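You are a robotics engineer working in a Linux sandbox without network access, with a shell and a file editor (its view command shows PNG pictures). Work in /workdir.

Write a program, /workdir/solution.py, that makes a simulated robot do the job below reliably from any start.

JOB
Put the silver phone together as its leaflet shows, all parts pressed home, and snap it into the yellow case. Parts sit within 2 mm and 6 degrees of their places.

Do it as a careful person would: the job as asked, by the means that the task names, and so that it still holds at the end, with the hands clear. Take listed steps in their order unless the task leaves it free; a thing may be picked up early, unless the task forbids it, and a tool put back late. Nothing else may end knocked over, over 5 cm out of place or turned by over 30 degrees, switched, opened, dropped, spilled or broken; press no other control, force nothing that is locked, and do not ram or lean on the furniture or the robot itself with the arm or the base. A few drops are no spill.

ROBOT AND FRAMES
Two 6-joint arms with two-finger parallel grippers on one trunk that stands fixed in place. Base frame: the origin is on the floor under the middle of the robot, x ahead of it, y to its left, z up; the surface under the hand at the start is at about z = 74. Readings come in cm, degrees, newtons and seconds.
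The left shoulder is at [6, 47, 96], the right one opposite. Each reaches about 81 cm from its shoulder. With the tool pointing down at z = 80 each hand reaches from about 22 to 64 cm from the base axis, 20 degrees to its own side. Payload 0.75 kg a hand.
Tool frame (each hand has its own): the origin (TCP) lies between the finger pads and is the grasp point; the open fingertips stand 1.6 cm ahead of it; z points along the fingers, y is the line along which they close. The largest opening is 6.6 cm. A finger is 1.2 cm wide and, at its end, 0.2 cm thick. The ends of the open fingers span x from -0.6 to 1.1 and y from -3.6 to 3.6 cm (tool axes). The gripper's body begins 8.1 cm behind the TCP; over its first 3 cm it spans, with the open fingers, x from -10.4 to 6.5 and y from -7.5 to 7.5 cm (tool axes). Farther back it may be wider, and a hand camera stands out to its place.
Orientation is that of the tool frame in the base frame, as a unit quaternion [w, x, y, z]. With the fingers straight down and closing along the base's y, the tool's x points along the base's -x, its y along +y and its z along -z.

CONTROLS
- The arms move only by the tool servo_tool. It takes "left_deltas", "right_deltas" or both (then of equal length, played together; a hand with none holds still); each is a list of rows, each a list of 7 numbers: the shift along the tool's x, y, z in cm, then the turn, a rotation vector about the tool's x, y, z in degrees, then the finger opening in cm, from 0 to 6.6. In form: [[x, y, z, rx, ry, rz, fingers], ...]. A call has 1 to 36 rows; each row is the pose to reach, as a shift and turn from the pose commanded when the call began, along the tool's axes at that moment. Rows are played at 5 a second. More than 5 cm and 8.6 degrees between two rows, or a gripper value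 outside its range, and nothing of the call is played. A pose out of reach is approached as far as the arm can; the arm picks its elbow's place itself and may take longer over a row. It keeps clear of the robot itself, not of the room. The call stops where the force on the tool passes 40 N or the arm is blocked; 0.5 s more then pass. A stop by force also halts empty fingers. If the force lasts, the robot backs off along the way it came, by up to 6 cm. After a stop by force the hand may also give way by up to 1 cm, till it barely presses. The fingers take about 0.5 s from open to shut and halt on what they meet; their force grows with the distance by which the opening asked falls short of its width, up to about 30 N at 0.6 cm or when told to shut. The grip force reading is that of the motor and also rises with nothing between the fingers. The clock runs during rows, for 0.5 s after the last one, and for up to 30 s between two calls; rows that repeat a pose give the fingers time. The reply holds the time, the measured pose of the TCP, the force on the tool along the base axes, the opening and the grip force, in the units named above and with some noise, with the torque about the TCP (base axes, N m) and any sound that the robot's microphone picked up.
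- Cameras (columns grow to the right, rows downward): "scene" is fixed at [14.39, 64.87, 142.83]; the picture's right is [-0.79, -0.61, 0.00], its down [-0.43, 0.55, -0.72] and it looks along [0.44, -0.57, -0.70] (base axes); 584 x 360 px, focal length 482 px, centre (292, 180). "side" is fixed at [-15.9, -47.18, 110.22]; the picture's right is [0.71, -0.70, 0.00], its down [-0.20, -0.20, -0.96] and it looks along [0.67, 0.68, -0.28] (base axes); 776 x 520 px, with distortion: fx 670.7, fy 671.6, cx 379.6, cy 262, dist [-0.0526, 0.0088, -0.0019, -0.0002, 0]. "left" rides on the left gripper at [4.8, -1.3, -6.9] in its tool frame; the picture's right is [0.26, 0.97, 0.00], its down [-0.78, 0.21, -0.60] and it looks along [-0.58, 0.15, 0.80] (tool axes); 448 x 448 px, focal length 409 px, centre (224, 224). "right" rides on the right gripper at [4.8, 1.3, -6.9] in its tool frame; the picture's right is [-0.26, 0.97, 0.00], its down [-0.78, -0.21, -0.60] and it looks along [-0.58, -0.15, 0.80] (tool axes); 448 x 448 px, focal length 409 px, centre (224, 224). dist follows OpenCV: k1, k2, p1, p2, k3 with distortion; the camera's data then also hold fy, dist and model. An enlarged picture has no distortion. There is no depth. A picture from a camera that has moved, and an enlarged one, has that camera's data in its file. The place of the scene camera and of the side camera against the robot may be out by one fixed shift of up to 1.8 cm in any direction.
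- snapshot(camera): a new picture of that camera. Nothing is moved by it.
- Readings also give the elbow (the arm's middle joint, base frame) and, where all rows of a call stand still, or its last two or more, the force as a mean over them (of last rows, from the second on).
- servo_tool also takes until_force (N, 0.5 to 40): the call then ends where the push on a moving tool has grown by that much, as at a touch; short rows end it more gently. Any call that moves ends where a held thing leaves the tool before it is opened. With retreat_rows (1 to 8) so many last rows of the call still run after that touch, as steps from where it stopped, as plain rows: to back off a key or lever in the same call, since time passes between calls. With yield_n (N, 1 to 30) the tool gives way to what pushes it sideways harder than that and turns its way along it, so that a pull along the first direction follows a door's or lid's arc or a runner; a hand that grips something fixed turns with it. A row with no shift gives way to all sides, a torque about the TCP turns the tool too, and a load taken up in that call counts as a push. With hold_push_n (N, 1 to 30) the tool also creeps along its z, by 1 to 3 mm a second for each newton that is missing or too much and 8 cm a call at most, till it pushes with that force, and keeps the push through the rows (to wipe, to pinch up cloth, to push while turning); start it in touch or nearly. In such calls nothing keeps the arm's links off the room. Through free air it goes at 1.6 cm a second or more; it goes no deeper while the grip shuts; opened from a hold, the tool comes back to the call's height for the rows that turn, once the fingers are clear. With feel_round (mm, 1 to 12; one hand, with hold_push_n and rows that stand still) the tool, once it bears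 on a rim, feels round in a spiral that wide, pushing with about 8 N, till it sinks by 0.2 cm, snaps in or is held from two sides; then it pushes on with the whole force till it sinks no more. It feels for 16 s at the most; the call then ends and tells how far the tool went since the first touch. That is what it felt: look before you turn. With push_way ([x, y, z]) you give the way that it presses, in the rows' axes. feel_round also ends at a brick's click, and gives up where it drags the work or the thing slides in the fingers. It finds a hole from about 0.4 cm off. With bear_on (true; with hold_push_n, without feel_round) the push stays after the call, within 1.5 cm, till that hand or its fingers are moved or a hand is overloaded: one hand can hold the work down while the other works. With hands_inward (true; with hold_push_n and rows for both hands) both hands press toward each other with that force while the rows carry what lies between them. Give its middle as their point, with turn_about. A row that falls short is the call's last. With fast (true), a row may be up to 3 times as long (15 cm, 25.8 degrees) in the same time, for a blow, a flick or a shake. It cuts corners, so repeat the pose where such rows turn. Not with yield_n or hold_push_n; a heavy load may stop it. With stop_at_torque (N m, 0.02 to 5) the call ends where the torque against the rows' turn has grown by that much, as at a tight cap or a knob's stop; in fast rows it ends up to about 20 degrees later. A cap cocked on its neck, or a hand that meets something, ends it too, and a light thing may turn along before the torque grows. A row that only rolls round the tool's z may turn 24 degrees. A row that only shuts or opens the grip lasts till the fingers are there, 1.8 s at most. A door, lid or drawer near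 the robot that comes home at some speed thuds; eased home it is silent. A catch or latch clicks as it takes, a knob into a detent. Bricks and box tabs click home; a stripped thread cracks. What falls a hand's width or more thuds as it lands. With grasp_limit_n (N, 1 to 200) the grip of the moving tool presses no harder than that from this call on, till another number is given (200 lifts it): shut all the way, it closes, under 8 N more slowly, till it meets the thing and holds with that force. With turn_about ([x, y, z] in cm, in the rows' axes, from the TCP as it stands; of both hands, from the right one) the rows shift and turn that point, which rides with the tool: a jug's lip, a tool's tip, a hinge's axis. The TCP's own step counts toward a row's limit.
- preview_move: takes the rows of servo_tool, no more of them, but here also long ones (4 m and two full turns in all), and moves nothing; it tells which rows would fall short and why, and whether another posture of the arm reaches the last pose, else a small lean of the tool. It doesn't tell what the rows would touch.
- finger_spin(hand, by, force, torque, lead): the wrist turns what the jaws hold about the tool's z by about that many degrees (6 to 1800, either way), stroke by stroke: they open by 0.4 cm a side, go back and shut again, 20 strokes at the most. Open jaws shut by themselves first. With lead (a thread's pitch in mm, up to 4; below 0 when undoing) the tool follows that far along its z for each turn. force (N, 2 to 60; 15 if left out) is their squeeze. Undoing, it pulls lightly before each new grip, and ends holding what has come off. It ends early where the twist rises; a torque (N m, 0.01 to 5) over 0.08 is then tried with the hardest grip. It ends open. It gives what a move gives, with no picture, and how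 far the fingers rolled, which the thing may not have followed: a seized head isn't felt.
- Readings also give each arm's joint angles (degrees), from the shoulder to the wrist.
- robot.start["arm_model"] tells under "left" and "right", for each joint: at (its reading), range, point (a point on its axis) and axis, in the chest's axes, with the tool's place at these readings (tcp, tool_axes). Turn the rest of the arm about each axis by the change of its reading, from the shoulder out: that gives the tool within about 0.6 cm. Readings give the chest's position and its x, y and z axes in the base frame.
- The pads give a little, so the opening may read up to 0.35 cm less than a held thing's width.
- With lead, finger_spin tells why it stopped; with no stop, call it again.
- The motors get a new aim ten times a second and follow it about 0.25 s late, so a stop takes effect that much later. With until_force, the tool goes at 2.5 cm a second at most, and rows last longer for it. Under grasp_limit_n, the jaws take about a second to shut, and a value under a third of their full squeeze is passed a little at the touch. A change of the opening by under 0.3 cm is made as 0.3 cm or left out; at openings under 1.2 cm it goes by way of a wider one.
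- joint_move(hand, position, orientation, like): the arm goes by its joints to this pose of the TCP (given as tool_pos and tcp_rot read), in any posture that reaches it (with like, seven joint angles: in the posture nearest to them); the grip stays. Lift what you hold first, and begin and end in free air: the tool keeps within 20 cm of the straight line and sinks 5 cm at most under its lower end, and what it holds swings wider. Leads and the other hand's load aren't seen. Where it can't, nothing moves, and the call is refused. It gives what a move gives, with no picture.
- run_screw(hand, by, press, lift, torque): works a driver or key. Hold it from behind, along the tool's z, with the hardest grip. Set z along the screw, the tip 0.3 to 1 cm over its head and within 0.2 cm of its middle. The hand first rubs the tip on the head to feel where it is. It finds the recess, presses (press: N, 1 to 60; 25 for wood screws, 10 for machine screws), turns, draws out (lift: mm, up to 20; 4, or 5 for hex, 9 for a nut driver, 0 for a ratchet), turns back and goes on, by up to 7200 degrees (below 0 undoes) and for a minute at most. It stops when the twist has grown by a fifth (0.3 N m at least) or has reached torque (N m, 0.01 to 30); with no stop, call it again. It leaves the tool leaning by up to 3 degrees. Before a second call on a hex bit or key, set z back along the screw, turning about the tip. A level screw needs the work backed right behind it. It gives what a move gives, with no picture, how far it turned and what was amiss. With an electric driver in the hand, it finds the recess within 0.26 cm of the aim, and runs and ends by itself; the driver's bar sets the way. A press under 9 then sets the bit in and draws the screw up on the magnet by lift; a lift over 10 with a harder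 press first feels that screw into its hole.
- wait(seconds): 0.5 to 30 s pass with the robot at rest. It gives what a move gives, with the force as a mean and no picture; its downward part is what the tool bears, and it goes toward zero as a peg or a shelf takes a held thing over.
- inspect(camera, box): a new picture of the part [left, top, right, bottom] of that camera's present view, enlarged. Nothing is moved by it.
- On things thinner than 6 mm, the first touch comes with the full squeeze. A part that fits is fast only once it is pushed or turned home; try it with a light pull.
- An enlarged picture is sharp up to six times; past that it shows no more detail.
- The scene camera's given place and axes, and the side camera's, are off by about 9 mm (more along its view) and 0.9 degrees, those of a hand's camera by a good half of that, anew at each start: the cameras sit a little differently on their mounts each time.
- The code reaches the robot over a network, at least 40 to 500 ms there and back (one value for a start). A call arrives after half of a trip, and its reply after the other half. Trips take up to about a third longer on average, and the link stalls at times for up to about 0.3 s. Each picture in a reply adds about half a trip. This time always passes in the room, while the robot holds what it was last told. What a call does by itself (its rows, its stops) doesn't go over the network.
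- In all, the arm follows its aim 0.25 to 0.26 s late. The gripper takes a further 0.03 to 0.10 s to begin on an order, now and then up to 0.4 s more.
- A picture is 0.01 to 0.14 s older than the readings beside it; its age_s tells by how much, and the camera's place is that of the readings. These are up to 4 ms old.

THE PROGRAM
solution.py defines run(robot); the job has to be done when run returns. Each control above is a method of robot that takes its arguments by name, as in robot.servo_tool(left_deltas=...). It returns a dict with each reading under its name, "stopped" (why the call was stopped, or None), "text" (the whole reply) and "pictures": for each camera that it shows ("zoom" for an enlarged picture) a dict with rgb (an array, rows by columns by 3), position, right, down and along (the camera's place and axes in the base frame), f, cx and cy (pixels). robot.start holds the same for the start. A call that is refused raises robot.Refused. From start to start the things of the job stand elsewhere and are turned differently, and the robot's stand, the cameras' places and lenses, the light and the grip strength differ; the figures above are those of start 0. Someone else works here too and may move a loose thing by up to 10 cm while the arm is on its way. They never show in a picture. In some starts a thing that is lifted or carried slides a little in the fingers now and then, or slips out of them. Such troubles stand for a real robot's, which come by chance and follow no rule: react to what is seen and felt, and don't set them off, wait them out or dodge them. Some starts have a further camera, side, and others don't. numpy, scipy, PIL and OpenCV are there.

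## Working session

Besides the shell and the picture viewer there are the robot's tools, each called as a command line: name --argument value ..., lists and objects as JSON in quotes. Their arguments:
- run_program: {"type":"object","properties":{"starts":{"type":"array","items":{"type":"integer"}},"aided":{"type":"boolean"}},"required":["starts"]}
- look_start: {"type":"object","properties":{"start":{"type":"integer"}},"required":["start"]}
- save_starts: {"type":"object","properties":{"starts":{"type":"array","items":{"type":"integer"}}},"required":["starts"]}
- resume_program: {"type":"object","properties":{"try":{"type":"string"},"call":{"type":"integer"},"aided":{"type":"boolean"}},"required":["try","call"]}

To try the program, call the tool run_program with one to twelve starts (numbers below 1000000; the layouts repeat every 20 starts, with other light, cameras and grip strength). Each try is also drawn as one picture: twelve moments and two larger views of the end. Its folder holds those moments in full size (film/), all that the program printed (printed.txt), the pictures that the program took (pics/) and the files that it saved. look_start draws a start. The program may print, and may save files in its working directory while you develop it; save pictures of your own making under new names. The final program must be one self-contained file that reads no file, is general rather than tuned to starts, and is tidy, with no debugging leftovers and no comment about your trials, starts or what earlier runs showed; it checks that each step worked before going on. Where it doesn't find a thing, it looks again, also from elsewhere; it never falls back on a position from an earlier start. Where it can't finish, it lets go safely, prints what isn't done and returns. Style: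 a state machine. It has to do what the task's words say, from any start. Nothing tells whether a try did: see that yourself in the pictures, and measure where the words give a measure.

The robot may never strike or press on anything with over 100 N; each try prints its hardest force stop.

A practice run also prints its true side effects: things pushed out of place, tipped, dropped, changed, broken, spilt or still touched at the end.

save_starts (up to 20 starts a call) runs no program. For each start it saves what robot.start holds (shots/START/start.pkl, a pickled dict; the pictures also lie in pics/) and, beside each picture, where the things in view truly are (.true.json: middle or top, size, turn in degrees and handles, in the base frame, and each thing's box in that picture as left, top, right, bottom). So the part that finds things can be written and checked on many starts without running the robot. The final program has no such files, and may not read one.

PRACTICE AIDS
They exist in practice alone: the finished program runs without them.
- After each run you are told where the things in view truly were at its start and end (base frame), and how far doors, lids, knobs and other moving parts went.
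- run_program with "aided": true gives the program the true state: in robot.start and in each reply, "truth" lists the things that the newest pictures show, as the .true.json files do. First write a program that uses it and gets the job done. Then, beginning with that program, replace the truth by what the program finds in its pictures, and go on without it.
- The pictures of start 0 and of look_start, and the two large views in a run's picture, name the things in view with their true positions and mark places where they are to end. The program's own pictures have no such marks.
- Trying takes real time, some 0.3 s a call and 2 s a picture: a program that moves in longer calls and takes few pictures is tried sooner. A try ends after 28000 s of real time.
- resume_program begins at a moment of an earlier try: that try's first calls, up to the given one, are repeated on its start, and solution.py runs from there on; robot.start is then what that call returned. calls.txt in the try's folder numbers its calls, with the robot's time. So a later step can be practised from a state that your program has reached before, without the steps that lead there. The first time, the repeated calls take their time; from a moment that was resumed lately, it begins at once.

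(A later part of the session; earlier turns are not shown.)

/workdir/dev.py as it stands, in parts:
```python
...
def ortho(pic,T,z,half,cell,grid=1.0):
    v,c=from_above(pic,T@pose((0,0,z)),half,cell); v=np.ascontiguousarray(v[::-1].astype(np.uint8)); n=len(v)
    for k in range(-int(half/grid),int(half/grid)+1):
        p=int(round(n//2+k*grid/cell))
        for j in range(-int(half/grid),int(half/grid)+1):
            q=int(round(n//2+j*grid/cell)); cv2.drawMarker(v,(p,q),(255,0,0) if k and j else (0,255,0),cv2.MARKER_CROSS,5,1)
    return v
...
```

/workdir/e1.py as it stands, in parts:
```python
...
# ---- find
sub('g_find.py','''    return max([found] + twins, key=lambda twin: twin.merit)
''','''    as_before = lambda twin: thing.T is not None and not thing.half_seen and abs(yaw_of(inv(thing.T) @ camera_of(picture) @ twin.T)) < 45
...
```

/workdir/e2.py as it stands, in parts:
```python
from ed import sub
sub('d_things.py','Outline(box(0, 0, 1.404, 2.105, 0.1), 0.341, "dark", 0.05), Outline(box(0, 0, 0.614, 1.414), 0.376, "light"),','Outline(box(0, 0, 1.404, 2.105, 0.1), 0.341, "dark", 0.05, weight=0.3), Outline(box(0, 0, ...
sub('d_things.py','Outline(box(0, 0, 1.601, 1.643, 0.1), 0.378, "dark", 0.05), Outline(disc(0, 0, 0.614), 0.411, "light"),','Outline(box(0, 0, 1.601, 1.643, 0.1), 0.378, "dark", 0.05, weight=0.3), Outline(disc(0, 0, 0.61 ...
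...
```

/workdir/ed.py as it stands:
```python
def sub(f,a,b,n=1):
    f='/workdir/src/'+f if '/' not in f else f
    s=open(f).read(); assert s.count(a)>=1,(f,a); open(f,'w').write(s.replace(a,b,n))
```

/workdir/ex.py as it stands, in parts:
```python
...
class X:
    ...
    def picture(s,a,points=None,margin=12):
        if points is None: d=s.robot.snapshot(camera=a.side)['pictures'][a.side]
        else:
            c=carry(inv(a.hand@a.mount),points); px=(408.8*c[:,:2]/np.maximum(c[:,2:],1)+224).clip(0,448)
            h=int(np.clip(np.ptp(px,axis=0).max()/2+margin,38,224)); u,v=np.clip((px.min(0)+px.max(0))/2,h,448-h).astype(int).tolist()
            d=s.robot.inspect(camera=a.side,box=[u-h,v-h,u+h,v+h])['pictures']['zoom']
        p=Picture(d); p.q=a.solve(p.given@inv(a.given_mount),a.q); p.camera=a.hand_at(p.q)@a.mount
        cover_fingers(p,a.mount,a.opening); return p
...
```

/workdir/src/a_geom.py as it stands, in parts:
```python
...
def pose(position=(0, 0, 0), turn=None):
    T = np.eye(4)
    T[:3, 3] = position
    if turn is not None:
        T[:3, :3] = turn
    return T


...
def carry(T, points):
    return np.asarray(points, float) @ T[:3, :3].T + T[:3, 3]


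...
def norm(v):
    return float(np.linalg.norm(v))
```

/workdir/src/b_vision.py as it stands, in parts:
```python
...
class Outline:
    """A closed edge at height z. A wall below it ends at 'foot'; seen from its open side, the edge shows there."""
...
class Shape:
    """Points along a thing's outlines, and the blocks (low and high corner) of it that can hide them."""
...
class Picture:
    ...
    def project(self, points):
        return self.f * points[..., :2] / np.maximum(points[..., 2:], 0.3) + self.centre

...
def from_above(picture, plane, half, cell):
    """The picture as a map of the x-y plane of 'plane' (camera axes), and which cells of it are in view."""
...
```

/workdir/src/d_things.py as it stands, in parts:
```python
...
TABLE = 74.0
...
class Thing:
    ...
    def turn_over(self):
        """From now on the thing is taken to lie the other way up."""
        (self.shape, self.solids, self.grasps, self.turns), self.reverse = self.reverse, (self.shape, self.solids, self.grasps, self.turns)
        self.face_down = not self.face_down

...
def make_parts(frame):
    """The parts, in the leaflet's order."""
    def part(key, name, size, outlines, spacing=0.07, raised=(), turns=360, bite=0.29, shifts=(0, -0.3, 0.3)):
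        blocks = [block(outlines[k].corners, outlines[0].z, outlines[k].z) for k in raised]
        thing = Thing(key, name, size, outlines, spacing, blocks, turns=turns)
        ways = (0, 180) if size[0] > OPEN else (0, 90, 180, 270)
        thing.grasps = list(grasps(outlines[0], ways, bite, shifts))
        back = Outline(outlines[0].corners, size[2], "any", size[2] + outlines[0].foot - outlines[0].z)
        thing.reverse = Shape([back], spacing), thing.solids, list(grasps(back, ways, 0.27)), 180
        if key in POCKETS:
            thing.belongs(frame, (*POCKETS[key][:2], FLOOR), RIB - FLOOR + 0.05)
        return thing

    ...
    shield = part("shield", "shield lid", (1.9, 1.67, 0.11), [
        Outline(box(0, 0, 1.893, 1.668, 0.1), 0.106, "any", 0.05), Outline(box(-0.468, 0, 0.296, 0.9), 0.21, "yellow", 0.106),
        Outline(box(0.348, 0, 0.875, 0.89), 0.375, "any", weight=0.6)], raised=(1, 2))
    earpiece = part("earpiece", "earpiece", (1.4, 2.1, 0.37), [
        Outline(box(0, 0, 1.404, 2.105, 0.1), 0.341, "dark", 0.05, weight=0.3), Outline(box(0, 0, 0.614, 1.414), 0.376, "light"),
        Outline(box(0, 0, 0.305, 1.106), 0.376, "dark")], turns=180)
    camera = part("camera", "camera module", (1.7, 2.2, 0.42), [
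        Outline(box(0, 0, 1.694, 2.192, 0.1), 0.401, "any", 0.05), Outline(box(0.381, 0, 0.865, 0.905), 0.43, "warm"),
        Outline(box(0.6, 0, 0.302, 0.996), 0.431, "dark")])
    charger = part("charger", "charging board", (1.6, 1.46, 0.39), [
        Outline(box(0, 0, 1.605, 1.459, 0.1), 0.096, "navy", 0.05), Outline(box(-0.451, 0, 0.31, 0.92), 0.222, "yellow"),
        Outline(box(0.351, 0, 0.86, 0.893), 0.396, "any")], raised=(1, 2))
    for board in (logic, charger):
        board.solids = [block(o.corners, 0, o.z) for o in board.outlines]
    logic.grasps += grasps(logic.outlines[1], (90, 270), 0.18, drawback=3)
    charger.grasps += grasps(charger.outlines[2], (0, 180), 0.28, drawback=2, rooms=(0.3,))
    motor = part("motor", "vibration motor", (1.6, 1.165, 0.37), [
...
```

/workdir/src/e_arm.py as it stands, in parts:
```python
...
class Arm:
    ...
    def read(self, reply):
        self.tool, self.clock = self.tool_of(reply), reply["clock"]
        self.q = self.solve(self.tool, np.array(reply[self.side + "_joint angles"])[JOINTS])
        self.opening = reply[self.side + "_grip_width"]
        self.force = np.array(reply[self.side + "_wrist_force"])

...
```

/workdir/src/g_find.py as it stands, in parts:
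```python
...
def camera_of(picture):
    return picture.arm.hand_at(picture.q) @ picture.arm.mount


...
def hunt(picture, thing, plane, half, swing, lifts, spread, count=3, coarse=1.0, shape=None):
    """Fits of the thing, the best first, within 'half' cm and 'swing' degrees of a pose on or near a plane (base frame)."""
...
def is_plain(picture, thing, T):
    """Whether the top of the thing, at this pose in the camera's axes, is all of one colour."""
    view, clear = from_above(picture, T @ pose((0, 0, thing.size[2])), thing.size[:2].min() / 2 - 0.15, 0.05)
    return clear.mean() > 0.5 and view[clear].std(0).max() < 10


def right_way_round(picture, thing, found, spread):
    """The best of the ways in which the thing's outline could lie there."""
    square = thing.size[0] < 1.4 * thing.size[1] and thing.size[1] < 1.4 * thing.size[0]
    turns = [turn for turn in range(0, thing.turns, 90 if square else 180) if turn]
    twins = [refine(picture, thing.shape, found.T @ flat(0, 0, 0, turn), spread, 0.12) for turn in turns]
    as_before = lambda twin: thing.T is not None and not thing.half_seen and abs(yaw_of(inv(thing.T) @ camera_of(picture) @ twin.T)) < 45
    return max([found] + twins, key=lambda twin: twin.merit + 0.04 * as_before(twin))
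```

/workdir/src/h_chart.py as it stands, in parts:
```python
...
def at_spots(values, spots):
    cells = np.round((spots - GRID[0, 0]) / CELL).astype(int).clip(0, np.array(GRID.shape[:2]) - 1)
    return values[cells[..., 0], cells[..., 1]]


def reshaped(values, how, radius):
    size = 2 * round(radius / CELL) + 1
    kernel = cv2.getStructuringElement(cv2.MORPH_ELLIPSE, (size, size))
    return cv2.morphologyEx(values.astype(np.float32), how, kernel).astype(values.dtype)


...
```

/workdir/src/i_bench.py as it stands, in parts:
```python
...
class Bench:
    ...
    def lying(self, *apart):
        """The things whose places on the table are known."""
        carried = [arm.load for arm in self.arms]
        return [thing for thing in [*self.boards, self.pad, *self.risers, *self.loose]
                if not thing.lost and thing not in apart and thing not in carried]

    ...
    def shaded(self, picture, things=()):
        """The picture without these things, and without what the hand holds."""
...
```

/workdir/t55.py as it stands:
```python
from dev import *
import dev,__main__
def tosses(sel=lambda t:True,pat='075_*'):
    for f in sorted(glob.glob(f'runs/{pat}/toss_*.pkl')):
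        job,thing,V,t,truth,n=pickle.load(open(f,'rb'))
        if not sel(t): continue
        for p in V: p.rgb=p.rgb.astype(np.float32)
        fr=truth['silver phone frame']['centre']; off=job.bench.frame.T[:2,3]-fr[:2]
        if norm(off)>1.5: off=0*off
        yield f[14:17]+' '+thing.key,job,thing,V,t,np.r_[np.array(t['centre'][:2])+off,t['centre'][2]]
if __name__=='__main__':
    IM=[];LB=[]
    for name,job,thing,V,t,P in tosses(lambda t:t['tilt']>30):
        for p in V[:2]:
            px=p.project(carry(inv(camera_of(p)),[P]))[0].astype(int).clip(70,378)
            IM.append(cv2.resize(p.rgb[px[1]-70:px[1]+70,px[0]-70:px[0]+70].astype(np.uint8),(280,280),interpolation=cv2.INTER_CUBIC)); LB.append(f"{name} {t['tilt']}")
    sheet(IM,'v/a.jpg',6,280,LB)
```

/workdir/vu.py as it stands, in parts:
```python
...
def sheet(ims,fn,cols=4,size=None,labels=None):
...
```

```bash
cd /workdir && cat tr.py; ls runs | tail -30
```

```text
from dev import *
import dev,os,traceback
CFG=json.load(open('/workdir/cfg.json')) if os.path.exists('/workdir/cfg.json') else {}
LOG=[]; IMS=[]; LAB=[]
def log(*a):
    s=' '.join(str(x) for x in a); open('log.txt','a').write(s+'\n')
class Counted:
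    def __init__(s,robot,n=0):
        s.robot,s.n,s.start,s.Refused=robot,n,robot.start,robot.Refused; s.truth={t['name']:t for t in robot.start.get('truth',[])}; s.clock=robot.start['clock']; s.pics=0; s.when={}
    def __getattr__(s,k):
        f=getattr(s.robot,k)
        def g(**kw):
            s.n+=1
            try: r=f(**kw)
            except s.Refused as e: log('  [%d] refused'%s.n,e); raise
            s.clock=r.get('clock',s.clock); s.pics+=k in('snapshot','inspect'); s.last=r
            for t in r.get('truth',[]): s.truth[t['name']]=t; s.when[t['name']]=s.n
            if r.get('stopped'): log('  [%d] stopped:'%s.n,r['stopped'])
            for l in r.get('text','').split('\n'):
                if l.startswith('heard'): log('  [%d]'%s.n,l)
            return r
        return g
NAMES={'frame':'silver phone frame','case':'yellow phone case','logic':'green logic board','shield':'steel shield lid','earpiece':'earpiece speaker','camera':'camera module','charger':'blue charging board','motor':'vibration motor','speaker':'square loudspeaker','battery':'slim red battery','screen':'black touch screen'}
J=[None]
def true(thing):
    r=J[0].robot; t=r.truth.get(NAMES.get(thing.key)) or next((v for k,v in r.truth.items() if thing.key in k),None)
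    return t
def tstr(thing):
    t=true(thing)
    return '' if not t else f"true {t['centre'][:2]} z{t['foot_top_z']} yaw {t['yaw']} tilt {t.get('tilt')}"
def pstr(T): return f"({T[0,3]:.2f},{T[1,3]:.2f},{T[2,3]:.2f}) yaw {yaw_of(T):.1f} tilt {tilt_of(T):.1f}"
def show(im,label): IMS.append(im); LAB.append(f'{J[0].robot.n} {label}')
_note=Bench.note
def note(self,picture,thing,found,*a,**k):
    old=thing.T; T=_note(self,picture,thing,found,*a,**k)
    log(f'  [{J[0].robot.n}] see {thing.key} s{found.score:.2f} v{found.seen:.2f}',pstr(T),'' if old is None else f'moved {between(old,T)}',tstr(thing))
    if len(found.found)==len(thing.shape.top): show(draw(picture,thing.shape,found.T,found.found,False,400),thing.key)
    else: show(draw(picture,thing.shape,found.T,None,False,400),thing.key)
    return T
Bench.note=note
_match=Bench.match
def match(self,picture,thing,*a,**k):
    try: return _match(self,picture,thing,*a,**k)
    except Lost:
        p,sh,f=max(RF[-3:],key=lambda r:r[2].merit); log('  measure failed',thing.key,round(f.score,2),round(f.seen,2),tstr(thing))
        show(draw(p,sh,f.T,f.found,False,400),'LOST '+thing.key); raise
Bench.match=match
def vec(T): return between(np.eye(4),T)
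_fuse=dev.fuse
def fuse(a,b):
    T=_fuse(a,b); log('  FUSED',vec(a.T),vec(b.T),'=>',vec(T),tstr(J[0].steps[0])); return T
dev.fuse=fuse
_follow=Bench.follow
def follow(self,arm,thing,T,*a,**k):
    RF.clear(); R=_follow(self,arm,thing,T,*a,**k); p,sh,f=RF[0]; show(draw(p,sh,f.T,f.found,False,400),'follow '+thing.key)
    log(f'  [{arm.robot.n}] follow {thing.key} s{f.score:.2f} v{f.seen:.2f}',between(T,R)); return R
Bench.follow=follow
_refine=dev.refine; RF=[]
def refine(picture,shape,*a,**k):
    f=_refine(picture,shape,*a,**k); RF.append((picture,shape,f)); del RF[:-12]; return f
dev.refine=refine
_lal=Job.look_at_load
def look_at_load(self,*a,**k):
    old=self.arm.held; RF.clear()
    try: return _lal(self,*a,**k)
    finally:
        if RF:
            p,sh,f=max(RF,key=lambda r:r[2].merit); show(draw(p,sh,f.T,f.found,False,400),'held')
            log(f'  [{self.robot.n}] held s{f.score:.2f} v{f.seen:.2f} moved',between(old,self.arm.held),'opening',self.arm.opening,pstr(self.arm.hand@self.arm.held),tstr(self.arm.load))
Job.look_at_load=look_at_load
_ease=Arm.ease; MISSED=set()
def ease(self,hand,across,upward,point=(0,0,0),*a,**k):
    job=J[0]; key=self.load and self.load.key
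    if key in str(CFG.get('miss','')).split(',') and sys._getframe(1).f_code.co_name=='lower' and job.plan.site is None and key not in MISSED:
        rng=np.random.default_rng(int(abs(job.robot.start['left_tool_pos'][0])*1000)+len(key)*7+ord(key[0])+CFG.get('seed',0)); ang=rng.choice(8)*np.pi/4; d=rng.uniform(.12,.2)*np.array([np.cos(ang),np.sin(ang),0])
        hand=pose(job.seat[:3,:3]@d)@hand; MISSED.add(key); log('  MISS on purpose',key,d)
    n=self.robot.n; m=lambda:np.r_[carry(hand,point)-carry(self.hand,point),between(self.hand,hand)[5]]; m0=m()
    r=_ease(self,hand,across,upward,point,*a,**k); log(f'  [{self.robot.n}] ease {self.robot.n-n} calls',m0,'->',m(),r); return r
Arm.ease=ease
_glide=Arm.glide; DROPPED=set()
def glide(self,hand,*a,**k):
    job=J[0]; key=self.load and self.load.key; names=[f.name for f in traceback.extract_stack()[-9:]]
    if key and key in str(CFG.get('drop','')).split(',') and key not in DROPPED and 'lower' in names and norm(hand[:2,3]-self.hand[:2,3])>3 and key==job.steps[0].key:
        DROPPED.add(key); rng=np.random.default_rng(int(abs(job.robot.start['left_tool_pos'][0])*1000)+len(key)*7+ord(key[0])+CFG.get('seed',0))
        if rng.random()<CFG.get('chance',100)/100:
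            f=rng.uniform(.1,1); end=job.plan.goal@job.plan.grasp.hand; P=self.hand[:3,3]+f*(end-self.hand)[:3,3]*(1,1,0)
            mid=pose(P,nudge(self.hand,f*between(self.hand,hand))[:3,:3]); tip=np.r_[rng.normal(size=2)*(14 if self.load.size.max()<5.5 else 4),0].clip(-25,25)
            mid=next((m for m in (mid@pose(turn=rot(tip)),mid,self.hand) if self.angles_for(m,3) is not None and job.planner.strain(self,m)<math.inf),self.hand)
            _glide(self,mid,None,3); self.jaws(self.opening+.9); self.jaws(0); log('  DROP on purpose',key,pstr(mid@self.held)); self.aim,self.aim_known=self.tool,False
            raise Trouble('dropped on purpose')
    return _glide(self,hand,*a,**k)
Arm.glide=glide
_bear=Arm.bear_down
def bear_down(self,hand,forces):
    n=self.robot.n; r=_bear(self,hand,forces); force=forces[self.robot.n-n-2]; log(f'  [{self.robot.n}] bear {force}',self.hand[:3,3]-hand[:3,3],'low %.2f'%(r-hand[2,3]),REC[-2]['force']); return r
Arm.bear_down=bear_down
_play=Arm.play; REC=[]
def play(self,aims,grip=None,**o):
    q0,t0,A=self.q,self.clock,self.solve(self.aim,self.q); aims=list(aims); Q=[]
    for T in aims: Q.append(self.solve(T,Q[-1] if Q else A))
    try: return _play(self,aims,grip,**o)
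    finally:
        l=self.robot.last
        REC.append(dict(n=self.robot.n,side=self.side,t0=t0,t=self.clock,q0=q0,q=self.q,aim0=A,aims=np.array(Q),raw=np.array(l[self.side+'_joint angles'])[JOINTS],force=self.force,torque=np.array(l[self.side+'_torque']),load=self.load and self.load.key,who=sys._getframe(1).f_code.co_name,J=self.chain(self.q)[1],tool=self.tool))
Arm.play=play
_peer=Bench.peer; VIEWS=[]
def peer(self,*a,**k):
    p=_peer(self,*a,**k)
    if p is not None and CFG.get('views'): VIEWS.append(p)
    return p
Bench.peer=peer
_clasp=Arm.clasp
def clasp(self,grasp,squeeze):
    _clasp(self,grasp,squeeze); log(f'  [{self.robot.n}] clasp',self.side,'width %.2f'%grasp.width,'opening',self.opening,'force',self.robot.last[self.side+'_gripper_force'])
Arm.clasp=clasp
_sf=Job.sight_face
def sight_face(self,face,T,*a):
    RF.clear()
    try:
        R=_sf(self,face,T,*a); log(f'  [{self.robot.n}] face',between(T,R),'in hand',vec(inv(self.helper.hand)@R@DOWN)); return R
    finally:
        p,sh,f=max(RF,key=lambda r:r[2].merit); show(draw(p,sh,f.T,f.found,False,400),'face %.2f'%f.score)
Job.sight_face=sight_face
_park=Bench.park
def park(self,arm):
    _park(self,arm); job=J[0]
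    if sys._getframe(1).f_code.co_name=='part_hands' and job.arm.load: job.look_at_load(0.25); log('   grip',job.robot.last.get(job.arm.side+'_gripper_force'))
Bench.park=park
def attach(job,r):
    job.robot=r
    for a in job.bench.arms: a.robot=r
def flush(name):
    if IMS:
        sheet(IMS,name+'.jpg',min(4,len(IMS)),400,LAB); IMS.clear(); LAB.clear()
class Stop(Exception): pass
def traced(name):
    f=getattr(Job,name)
    def g(self):
        r=self.robot; attach(self,None)
        for a in self.bench.arms: a.lens.blurs={}; a.lens.rgb=a.lens.rgb.astype(np.uint8)
        pickle.dump((self,name,r.truth),open(f'ck_{r.n}.pkl','wb')) if r.n!=getattr(r,'saved',-1) else None
        r.saved=r.n; attach(self,r)
        key=self.steps[0].key if self.steps else '-'
        if CFG.get('until')==f'{name} {key}' or CFG.get('until')==key or r.clock>CFG.get('clock',1e9) or self.setbacks>=CFG.get('setbacks',99): raise Stop
        log(f'[{r.n}] t={r.clock:.0f} {name.upper()} {key}'); t=time.process_time(); n=r.n
        try: return f(self)
        except (Trouble,r.Refused) as e: log('  TROUBLE',e); print(f'[{r.n}] {name} {key}:',end=' '); raise
        finally:
            flush(f's{n:04d}_{name}_{key}')
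            if name=='check' and self.lie is not None: log('  LIE',key,vec(self.lie),'true tilt',(true(self.steps[0]) or {}).get('tilt'))
            if name in("choose","set_right") and self.plan:
                p=self.plan; log(f'  plan {p.thing.key} {p.arm.side} turn {yaw_of(p.grasp.hand@DOWN):.0f} at {p.grasp.hand[:3,3]} lean {p.grasp.lean} room {p.grasp.opening-p.grasp.width:.1f} bite {p.grasp.bite:.2f} cost {p.cost:.2f}','seat' if p.site is None else 'site '+pstr(p.site),f'cpu {time.process_time()-t:.1f}')
    g.__name__=name; g.plain=f; setattr(Job,name,g)
for _n in CFG.get('states','survey choose size_up grasp lower check set_right press next_step back_off put_back slide offer take_over finish').split():
    if hasattr(Job,_n): traced(_n)
def go(robot):
    if CFG.get('run'):
        if CFG.get('calls'): CFG['run'],CFG['call']=[(a,int(b)) for a,b in (x.split(':') for x in CFG['calls'].split(',')) if os.path.basename(os.getcwd()).split('_')[1]==a.split('_')[1]][0]
        job,name,truth=pickle.load(open(f"/workdir/runs/{CFG['run']}/ck_{CFG['call']}.pkl",'rb')); r=Counted(robot,CFG['call']); r.truth={**truth,**r.truth}; attach(job,r)

        if os.path.exists('/workdir/patch.py'): exec(open('/workdir/patch.py').read(),{**globals(),'job':job})
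        state=getattr(job,CFG.get("state") or name)
    else: r=Counted(robot); job=Job(r); state=None
    J[0]=job
    try: job.run(state)
    except Stop: print('stopped by cfg')
    except Exception: traceback.print_exc(); flush('crash')
    pickle.dump(REC,open('rec.pkl','wb'))
    if VIEWS:
        attach(job,None)
        for p in VIEWS: p.blurs={}; p.rgb=p.rgb.astype(np.uint8)
        pickle.dump((job,VIEWS),open('views.pkl','wb'))
    print('calls',r.n,'pics',r.pics,'clock',round(r.clock))
071_start78
071_start80
071_start82
072_start82
073_start83
073_start84
073_start85
073_start86
073_start87
073_start88
073_start89
073_start90
073_start91
073_start92
074_start100
074_start101
074_start102
074_start93
074_start94
074_start95
074_start96
074_start97
074_start98
074_start99
075_start103
075_start105
075_start108
075_start109
075_start112
075_start117
```

```bash
cd /workdir && python3 t55.py && python3 -c "
from t55 import *
for name,job,thing,V,t,P in tosses():
    print(name,t['tilt'],np.round(P,1),t['foot_top_z'],len(V),np.round(norm(P[:2]-thing.T[:2,3]),1))
"
```

```text
103 battery 0 [37.8  3.9 74.2] [74.0, 74.4] 3 2.3
103 camera 0 [32.4  4.  74.8] [74.6, 75.1] 3 0.7
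103 charger 0 [ 39.8 -19.2  74.2] [74.0, 74.4] 3 2.4
103 earpiece 180 [24.8  3.  74.2] [74.0, 74.4] 3 4.0
103 motor 0 [ 32.3 -13.9  74.2] [74.0, 74.4] 3 2.1
103 speaker 38 [31.8 -8.5 74.6] [74.0, 75.3] 3 1.2
105 battery 10 [34.3 -0.7 75. ] [74.2, 75.8] 3 0.2
105 camera 173 [36.3  0.9 74.8] [74.4, 75.1] 3 3.1
105 charger 0 [ 50.7 -14.3  74.2] [74.0, 74.4] 3 4.1
105 earpiece 13 [37.9  8.1 74.4] [74.0, 74.9] 3 3.2
105 motor 0 [ 41.7 -20.5  74.2] [74.0, 74.4] 3 3.7
105 speaker 0 [ 51.  -23.5  74.7] [74.5, 74.9] 3 2.7
108 battery 0 [ 44.9 -16.1  74.2] [74.0, 74.4] 3 2.0
108 camera 180 [35.1  7.5 74.2] [74.0, 74.4] 3 3.2
108 charger 0 [36.2 -8.1 74.2] [74.0, 74.4] 3 3.0
108 earpiece 0 [46.6 20.5 74.7] [74.5, 74.9] 3 4.5
108 motor 7 [35.  -8.4 74.3] [74.0, 74.6] 3 1.8
108 speaker 0 [ 36.7 -21.6  74.2] [74.0, 74.4] 3 6.4
109 battery 2 [29.3  0.9 74.8] [74.5, 75.1] 3 1.0
109 camera 148 [49.6 17.6 75.3] [74.5, 76.0] 3 1.8
109 charger 0 [ 36.6 -23.2  74.7] [74.5, 74.9] 3 1.7
109 earpiece 0 [30.   8.4 74.2] [74.0, 74.4] 3 0.8
109 motor 90 [32.  -8.6 74.6] [74.0, 75.2] 3 1.2
109 speaker 0 [33.  -7.6 74.2] [74.0, 74.4] 3 0.1
112 battery 0 [22.2 12.7 74.2] [74.0, 74.4] 3 1.8
112 camera 0 [40.6 19.5 74.2] [74.0, 74.4] 3 5.7
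112 charger 180 [31.7 -0.  74.2] [74.0, 74.4] 3 1.0
112 earpiece 168 [31.2 11.5 74.7] [74.3, 75.2] 3 1.8
112 motor 16 [31.4  3.7 74.4] [74.1, 74.8] 3 2.0
112 speaker 0 [ 33.9 -10.3  74.7] [74.5, 74.9] 3 1.8
117 battery 6 [32.3 21.4 74.6] [74.0, 75.2] 3 1.2
117 camera 0 [36.2  0.2 74.2] [74.0, 74.4] 3 0.9
117 charger 0 [ 35.1 -11.   74.3] [74.1, 74.5] 3 3.0
117 earpiece 0 [35.1 12.3 75.5] [75.3, 75.7] 3 0.8
117 motor 0 [ 36.  -16.6  74.2] [74.0, 74.4] 3 7.4
117 speaker 180 [ 33.8 -20.8  74.7] [74.5, 74.9] 3 1.8
```

View /workdir/v/a.jpg

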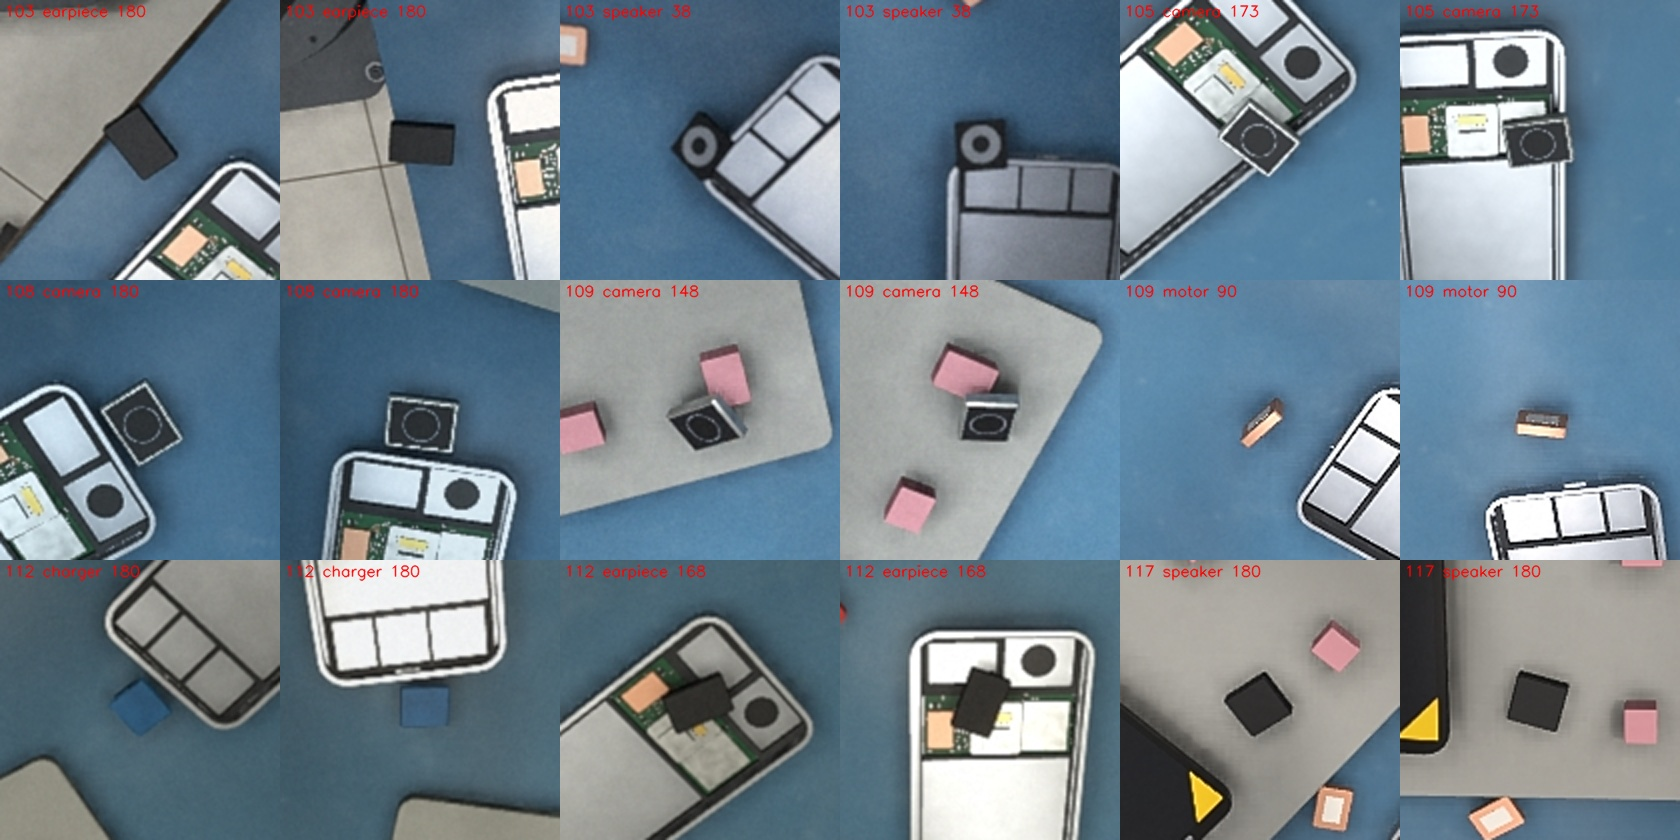

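```bash
cd /workdir && cat > t56.py <<'E'
from t55 import *
IM=[];LB=[]
for name,job,thing,V,t,P in tosses(lambda t:t['tilt']>160):
    if thing.key!='camera': continue
    thing.turn_over()
    for p in V:
        f=hunt(p,thing,pose((*P[:2],P[2]-.2)),1,180,(0,),ADRIFT,2)[0]
        IM.append(ortho(p,f.T,.42,1.5,.008,.25)); LB.append(f'{name} {f.merit:.2f}')
sheet(IM,'v/a.jpg',3,375,LB)
E
python3 t56.py; ls runs/075_start108 | head -60; tail -30 runs/075_start108/calls.txt | head -5
```

```text
calls.txt
ck_0.pkl
ck_102.pkl
ck_118.pkl
ck_123.pkl
ck_129.pkl
ck_131.pkl
ck_145.pkl
ck_156.pkl
ck_161.pkl
ck_167.pkl
ck_169.pkl
ck_194.pkl
ck_219.pkl
ck_249.pkl
ck_272.pkl
ck_300.pkl
ck_323.pkl
ck_66.pkl
ck_78.pkl
ck_87.pkl
film
film.png
log.txt
pics
printed.txt
rec.pkl
s0000_survey_logic.jpg
s0066_grasp_logic.jpg
s0078_lower_logic.jpg
s0087_grasp_logic.jpg
s0102_lower_logic.jpg
s0118_check_logic.jpg
s0129_check_logic.jpg
s0131_grasp_shield.jpg
s0145_lower_shield.jpg
s0156_check_shield.jpg
s0167_check_shield.jpg
s0169_grasp_earpiece.jpg
s0194_grasp_camera.jpg
s0219_grasp_charger.jpg
s0249_grasp_motor.jpg
s0272_grasp_speaker.jpg
s0300_grasp_battery.jpg
solution.py
toss_battery.pkl
toss_camera.pkl
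toss_charger.pkl
toss_earpiece.pkl
toss_motor.pkl
toss_speaker.pkl
294 488.4 s servo_tool
295 491.6 s servo_tool
296 491.8 s snapshot
297 494.7 s servo_tool
298 494.9 s snapshot
```

View /workdir/v/a.jpg

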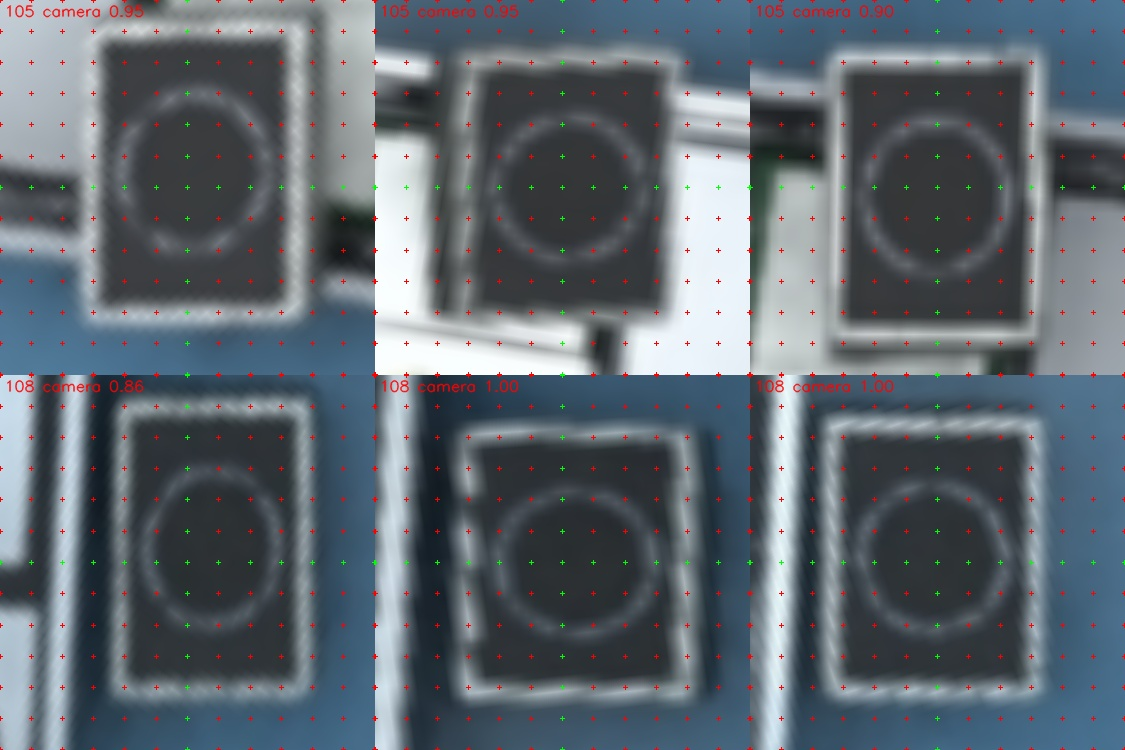

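```bash
cd /workdir && cp -r src old/src_ctx13 && python3 - <<'E'
from ed import sub
sub('d_things.py','''turns=360, bite=0.29, shifts=(0, -0.3, 0.3)):''','''turns=360, bite=0.29, shifts=(0, -0.3, 0.3), on_back=()):''')
sub('d_things.py','''        back = Outline(outlines[0].corners, size[2], "any", size[2] + outlines[0].foot - outlines[0].z)
        thing.reverse = Shape([back], spacing),''','''        back = Outline(outlines[0].corners, size[2], outlines[0].contrast, size[2] + outlines[0].foot - outlines[0].z)
        thing.reverse = Shape([back, *on_back], spacing),''')
sub('d_things.py','''        Outline(box(0.6, 0, 0.302, 0.996), 0.431, "dark")])''','''        Outline(box(0.6, 0, 0.302, 0.996), 0.431, "dark")], on_back=[Outline(box(0, 0, 1.59, 2.09), 0.42, "dark")])''')
sub('g_find.py','''    return clear.mean() > 0.5 and view[clear].std(0).max() < 10
''','''    return clear.mean() > 0.5 and cv2.medianBlur(view, 5)[clear].std(0).max() < 10


def strange_edges(picture, things, plane, half, cell):
    """A map, on this plane, of how much sharp edge the picture shows apart from the outlines of these things; nan where it can't tell."""
    view = inv(camera_of(picture))
    band = math.ceil(0.6 * picture.f / norm((view @ plane)[:3, 3]))
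    for thing in things:
        for outline, z in itertools.product(thing.outlines, (0, 0.5, 1)):
            pixels = picture.project(carry(view @ thing.T, np.insert(outline.corners, 2, z * outline.z, axis=1)))
            cv2.polylines(picture.clear, [np.round(pixels).clip(-2e4, 2e4).astype(np.int32)], True, 0, band)
    top, clear = from_above(picture, view @ plane, half, cell)
    slope = np.hypot(cv2.Sobel(top, cv2.CV_32F, 1, 0), cv2.Sobel(top, cv2.CV_32F, 0, 1)).max(2) / 4
    sharp = clear & (slope > 22)
    return cv2.GaussianBlur(sharp.astype(np.float32), (0, 0), 0.5 / cell).T, sharp, clear, top
''')
E
cat > t57.py <<'E'
from t55 import *
IM=[];LB=[]
for name,job,thing,V,t,P in tosses(lambda t:t['tilt']>30 or t['tilt']==16):
    b=job.bench; last=thing.T[:2,3]
    for p in V:
        q=b.shaded(p,[o for o in b.lying() if o.size.max()<5.5])
        m,sharp,clear,top=strange_edges(q,b.lying(),pose((*last,TABLE+.6)),9,.1)
        im=top.astype(np.uint8).copy(); im[~clear]//=2; im[sharp]=(255,0,0)
        u=np.round((P[:2]-last)/.1+90).astype(int); cv2.circle(im,tuple(u.tolist()),14,(0,255,0),1)
        IM.append(cv2.resize(im,(270,270))); LB.append(f"{name} {t['tilt']} {m[u[0]-8:u[0]+8,u[1]-8:u[1]+8].max():.2f}")
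sheet(IM,'v/a.jpg',6,270,LB)
E
python3 t57.py
```

```text
(no output)
```

View /workdir/v/a.jpg

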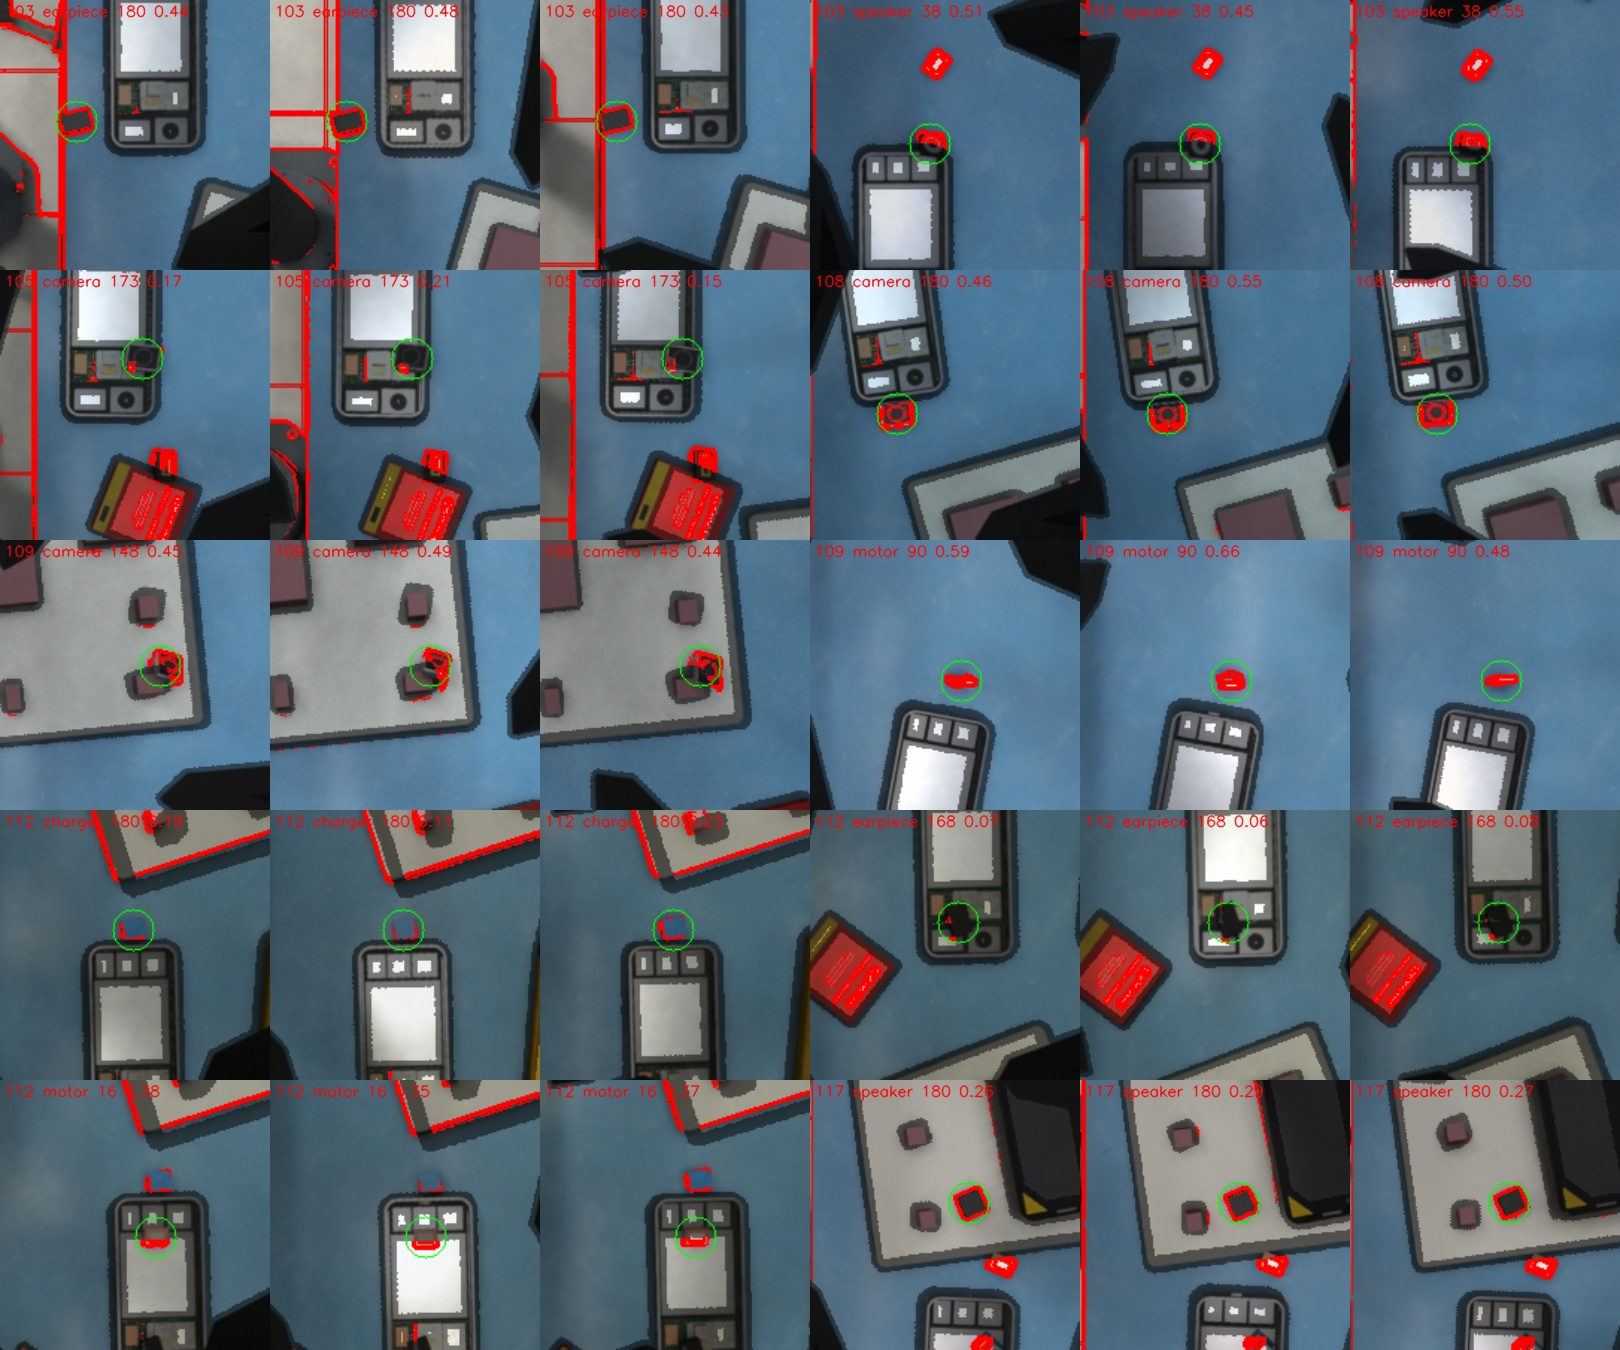

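```bash
cd /workdir && python3 - <<'E'
import re
s=open('src/g_find.py').read()
a=s.index('def strange_edges'); b=s.index('def right_way_round')
s=s[:a]+'''def strange_corners(picture, things, plane, half, cell):
    """A map, on this plane, of the corners that the picture shows away from the outlines of these things."""
    view = inv(camera_of(picture))
    band = math.ceil(0.6 * picture.f / norm((view @ plane)[:3, 3]))
    for thing in things:
        for outline, share in itertools.product(thing.outlines, (0, 0.5, 1)):
            pixels = picture.project(carry(view @ thing.T, np.insert(outline.corners, 2, share * outline.z, axis=1)))
            cv2.polylines(picture.clear, [np.round(pixels).clip(-2e4, 2e4).astype(np.int32)], True, 0, band)
    top, clear = from_above(picture, view @ plane, half, cell)
    gx, gy = np.gradient(cv2.medianBlur(top, 5), axis=(1, 0))
    sharp = clear[..., None] * np.clip((np.hypot(gx, gy) - 8) / 8, 0, 1) / (gx * gx + gy * gy + 1)
    xx, yy, xy = [cv2.GaussianBlur((sharp * product).mean(2), (0, 0), 0.6 / cell) for product in (gx * gx, gy * gy, gx * gy)]
    return ((xx + yy) / 2 - np.hypot((xx - yy) / 2, xy)).T


'''+s[b:]
open('src/g_find.py','w').write(s)
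E
cat > t57.py <<'E'
from t55 import *
IM=[];LB=[]
for name,job,thing,V,t,P in tosses(lambda t:t['tilt']>12):
    b=job.bench; last=thing.T[:2,3]; M=[]
    for p in V:
        q=b.shaded(p,[o for o in b.lying() if o.size.max()<5.5])
        M.append(strange_corners(q,b.lying(),pose((*last,TABLE+.6)),9,.1))
    spots=last+np.mgrid[-90:91,-90:91].transpose(1,2,0)*.1
    m=np.median(M,0)*at_spots(reshaped(b.chart.low,cv2.MORPH_ERODE,.5),spots)
    top,_=from_above(V[0],inv(camera_of(V[0]))@pose((*last,TABLE+.6)),9,.1)
    im=top.astype(np.uint8).copy(); u=np.round((P[:2]-last)/.1+90).astype(int); k=np.unravel_index(m.argmax(),m.shape)
    cv2.circle(im,tuple(u.tolist()),14,(0,255,0),1); cv2.circle(im,(int(k[0]),int(k[1])),3,(255,0,0),-1)
    IM+=[cv2.resize(im,(270,270)),cv2.resize(np.dstack([np.clip(m.T*4000,0,255).astype(np.uint8)]*3),(270,270))]; LB+=[f"{name} {t['tilt']}",f"{m[u[0]-8:u[0]+8,u[1]-8:u[1]+8].max():.3f} {m.max():.3f}"]
sheet(IM,'v/a.jpg',6,270,LB)
E
python3 t57.py; grep -n "see \|stopped\|TROUBLE\|heard" runs/075_start112/log.txt | sed -n 14,60p | cut -c1-190
```

```text
18:  [65] see logic s0.96 v1.00 (33.67,23.25,75.28) yaw -110.7 tilt 0.1 moved [ 0.02 -0.02 -0.02 -0.04 -0.1  -0.06] true [34.9, 23.3] z[75.3, 75.6] yaw -111.0 tilt 0
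25:  [76] see frame s0.98 v0.32 (31.70,7.40,74.04) yaw -91.2 tilt 0.2 moved [ 0.03  0.04  0.03 -0.14 -0.12 -0.  ] true [32.8, 7.4] z[74.0, 74.6] yaw -91.0 tilt 0
31:  [89] see frame s1.00 v0.43 (31.68,7.41,74.01) yaw -91.2 tilt 0.0 moved [-0.01 -0.02 -0.01 -0.03  0.01 -0.04] true [32.8, 7.4] z[74.0, 74.6] yaw -91.0 tilt 0
32:  [89] see logic s0.96 v0.96 (31.76,10.31,74.28) yaw -91.1 tilt 0.4 moved [-0.    0.04  0.02 -0.09  0.38  0.06] true [33.0, 10.3] z[74.2, 74.5] yaw -91.0 tilt 0
33:  [92] see frame s0.98 v0.64 (31.72,7.39,74.02) yaw -91.2 tilt 0.4 moved [ 0.02  0.04  0.   -0.37 -0.04 -0.02] true [32.8, 7.4] z[74.0, 74.6] yaw -91.0 tilt 0
34:  [92] see logic s0.89 v0.97 (31.81,10.29,74.27) yaw -91.1 tilt 1.1 moved [-0.    0.   -0.01  0.91 -1.07  0.03] true [33.0, 10.3] z[74.2, 74.5] yaw -91.0 tilt 0
39:  [96] heard: snap
42:  [100] see frame s0.97 v0.43 (31.71,7.43,74.03) yaw -91.2 tilt 0.1 moved [-0.03 -0.01  0.01 -0.06 -0.06 -0.01] true [32.8, 7.5] z[74.0, 74.6] yaw -91.0 tilt 0
43:  [100] see logic s0.87 v0.86 (31.76,10.32,74.12) yaw -91.2 tilt 0.4 moved [ 0.   -0.02 -0.03 -0.05 -0.26 -0.01] true [32.9, 10.4] z[74.1, 74.4] yaw -92.0 tilt 0
49:  [103] see shield s0.82 v1.00 (36.98,27.92,75.26) yaw -97.0 tilt 0.0 moved [-0.03 -0.06 -0.04  0.    0.01 -0.01] true [38.2, 27.9] z[75.3, 75.4] yaw -97.0 tilt 0
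50:  [105] see shield s0.89 v1.00 (36.99,27.92,75.23) yaw -96.8 tilt 0.2 moved [-0.01  0.   -0.07 -0.22  0.03  0.17] true [38.2, 27.9] z[75.3, 75.4] yaw -97.0 tilt 0
57:  [116] see frame s0.98 v0.49 (31.67,7.40,74.06) yaw -91.3 tilt 0.3 moved [ 0.03 -0.04  0.03 -0.23 -0.06 -0.07] true [32.8, 7.5] z[74.0, 74.6] yaw -91.0 tilt 0
63:  [126] see frame s0.96 v0.46 (31.70,7.45,74.04) yaw -91.5 tilt 0.2 moved [-0.04  0.02  0.01 -0.04 -0.08 -0.21] true [32.9, 7.5] z[74.0, 74.6] yaw -92.0 tilt 0
64:  [126] see shield s0.81 v1.00 (31.67,10.36,74.59) yaw -91.4 tilt 3.8 moved [0.01 0.   0.02 2.43 3.48 0.12] true [32.8, 10.4] z[74.5, 74.7] yaw -91.0 tilt 0
65:  [129] see frame s0.98 v0.60 (31.75,7.44,74.04) yaw -91.4 tilt 0.1 moved [-0.    0.05  0.02 -0.04  0.02  0.01] true [32.9, 7.5] z[74.0, 74.6] yaw -92.0 tilt 0
66:  [129] see shield s0.72 v1.00 (31.71,10.34,74.56) yaw -91.6 tilt 1.7 moved [ 0.02 -0.01 -0.05 -2.84 -1.63 -0.31] true [32.8, 10.4] z[74.5, 74.7] yaw -91.0 tilt 0
71:  [134] heard: snap
74:  [138] see frame s0.98 v0.41 (31.71,7.47,74.03) yaw -91.4 tilt 0.1 moved [-0.03 -0.03  0.    0.02 -0.03  0.  ] true [32.8, 7.5] z[74.0, 74.6] yaw -92.0 tilt 0
75:  [138] see shield s0.78 v1.00 (31.69,10.36,74.42) yaw -92.1 tilt 6.3 moved [ 0.01  0.   -0.02 -5.61  3.01 -0.62] true [32.8, 10.4] z[74.4, 74.5] yaw -91.0 tilt 0
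81:  [142] see earpiece s1.00 v1.00 (29.93,35.99,75.31) yaw -20.8 tilt 0.1 moved [-0.07  0.01  0.01  0.07 -0.05  0.14] true [31.2, 36.0] z[75.3, 75.7] yaw -21.0 tilt 0
82:  [144] see earpiece s1.00 v1.00 (29.94,35.97,75.27) yaw -20.8 tilt 0.2 moved [ 0.   -0.02 -0.03  0.14  0.07  0.07] true [31.2, 36.0] z[75.3, 75.7] yaw -21.0 tilt 0
91:  [167] see camera s0.93 v1.00 (38.33,32.77,75.18) yaw -119.8 tilt 0.1 moved [ 0.02 -0.08 -0.12  0.11 -0.01 -0.07] true [39.6, 32.8] z[75.3, 75.7] yaw -120.0 tilt 0
92:  [169] see camera s0.93 v1.00 (38.30,32.78,75.19) yaw -119.8 tilt 0.2 moved [ 0.02 -0.04 -0.1  -0.05 -0.18  0.  ] true [39.6, 32.8] z[75.3, 75.7] yaw -120.0 tilt 0
101:  [192] see charger s1.00 v0.91 (34.01,-6.70,75.37) yaw -99.7 tilt 0.1 moved [-0.02  0.01  0.07 -0.06 -0.11  0.03] true [34.0, -7.1] z[75.3, 75.7] yaw -100.0 tilt 0
102:  [194] see charger s0.99 v0.91 (34.01,-6.71,75.37) yaw -99.7 tilt 0.2 moved [ 0.01  0.01  0.06 -0.11 -0.13  0.06] true [34.0, -7.1] z[75.3, 75.7] yaw -100.0 tilt 0
111:  [217] see motor s1.00 v1.00 (30.65,-17.22,75.28) yaw -27.7 tilt 0.3 moved [ 0.01 -0.02 -0.02  0.07  0.25  0.06] true [30.6, -17.6] z[75.3, 75.7] yaw -28.0 tilt 0
112:  [219] see motor s1.00 v1.00 (30.62,-17.21,75.27) yaw -27.8 tilt 0.3 moved [-0.03 -0.   -0.03 -0.03  0.26 -0.04] true [30.6, -17.6] z[75.3, 75.7] yaw -28.0 tilt 0
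121:  [243] see speaker s1.00 v1.00 (32.30,-11.94,75.37) yaw 60.3 tilt 0.0 moved [-0.01  0.03  0.07 -0.01 -0.03  0.08] true [32.3, -12.4] z[75.3, 75.7] yaw -120.0 tilt 0
122:  [245] see speaker s1.00 v1.00 (32.30,-11.94,75.36) yaw 60.3 tilt 0.1 moved [-0.01  0.01  0.05 -0.08  0.03 -0.  ] true [32.3, -12.4] z[75.3, 75.7] yaw -120.0 tilt 0
131:  [265] see battery s1.00 v0.57 (23.25,14.66,74.06) yaw -142.7 tilt 0.2 moved [ 0.05 -0.08  0.06  0.07 -0.23 -0.06] true [24.4, 14.8] z[74.0, 74.4] yaw -143.0 tilt 0
132:  [267] see battery s1.00 v0.56 (23.23,14.65,74.07) yaw -142.7 tilt 0.1 moved [ 0.03 -0.03  0.05  0.02 -0.12 -0.05] true [24.4, 14.8] z[74.0, 74.4] yaw -143.0 tilt 0
```

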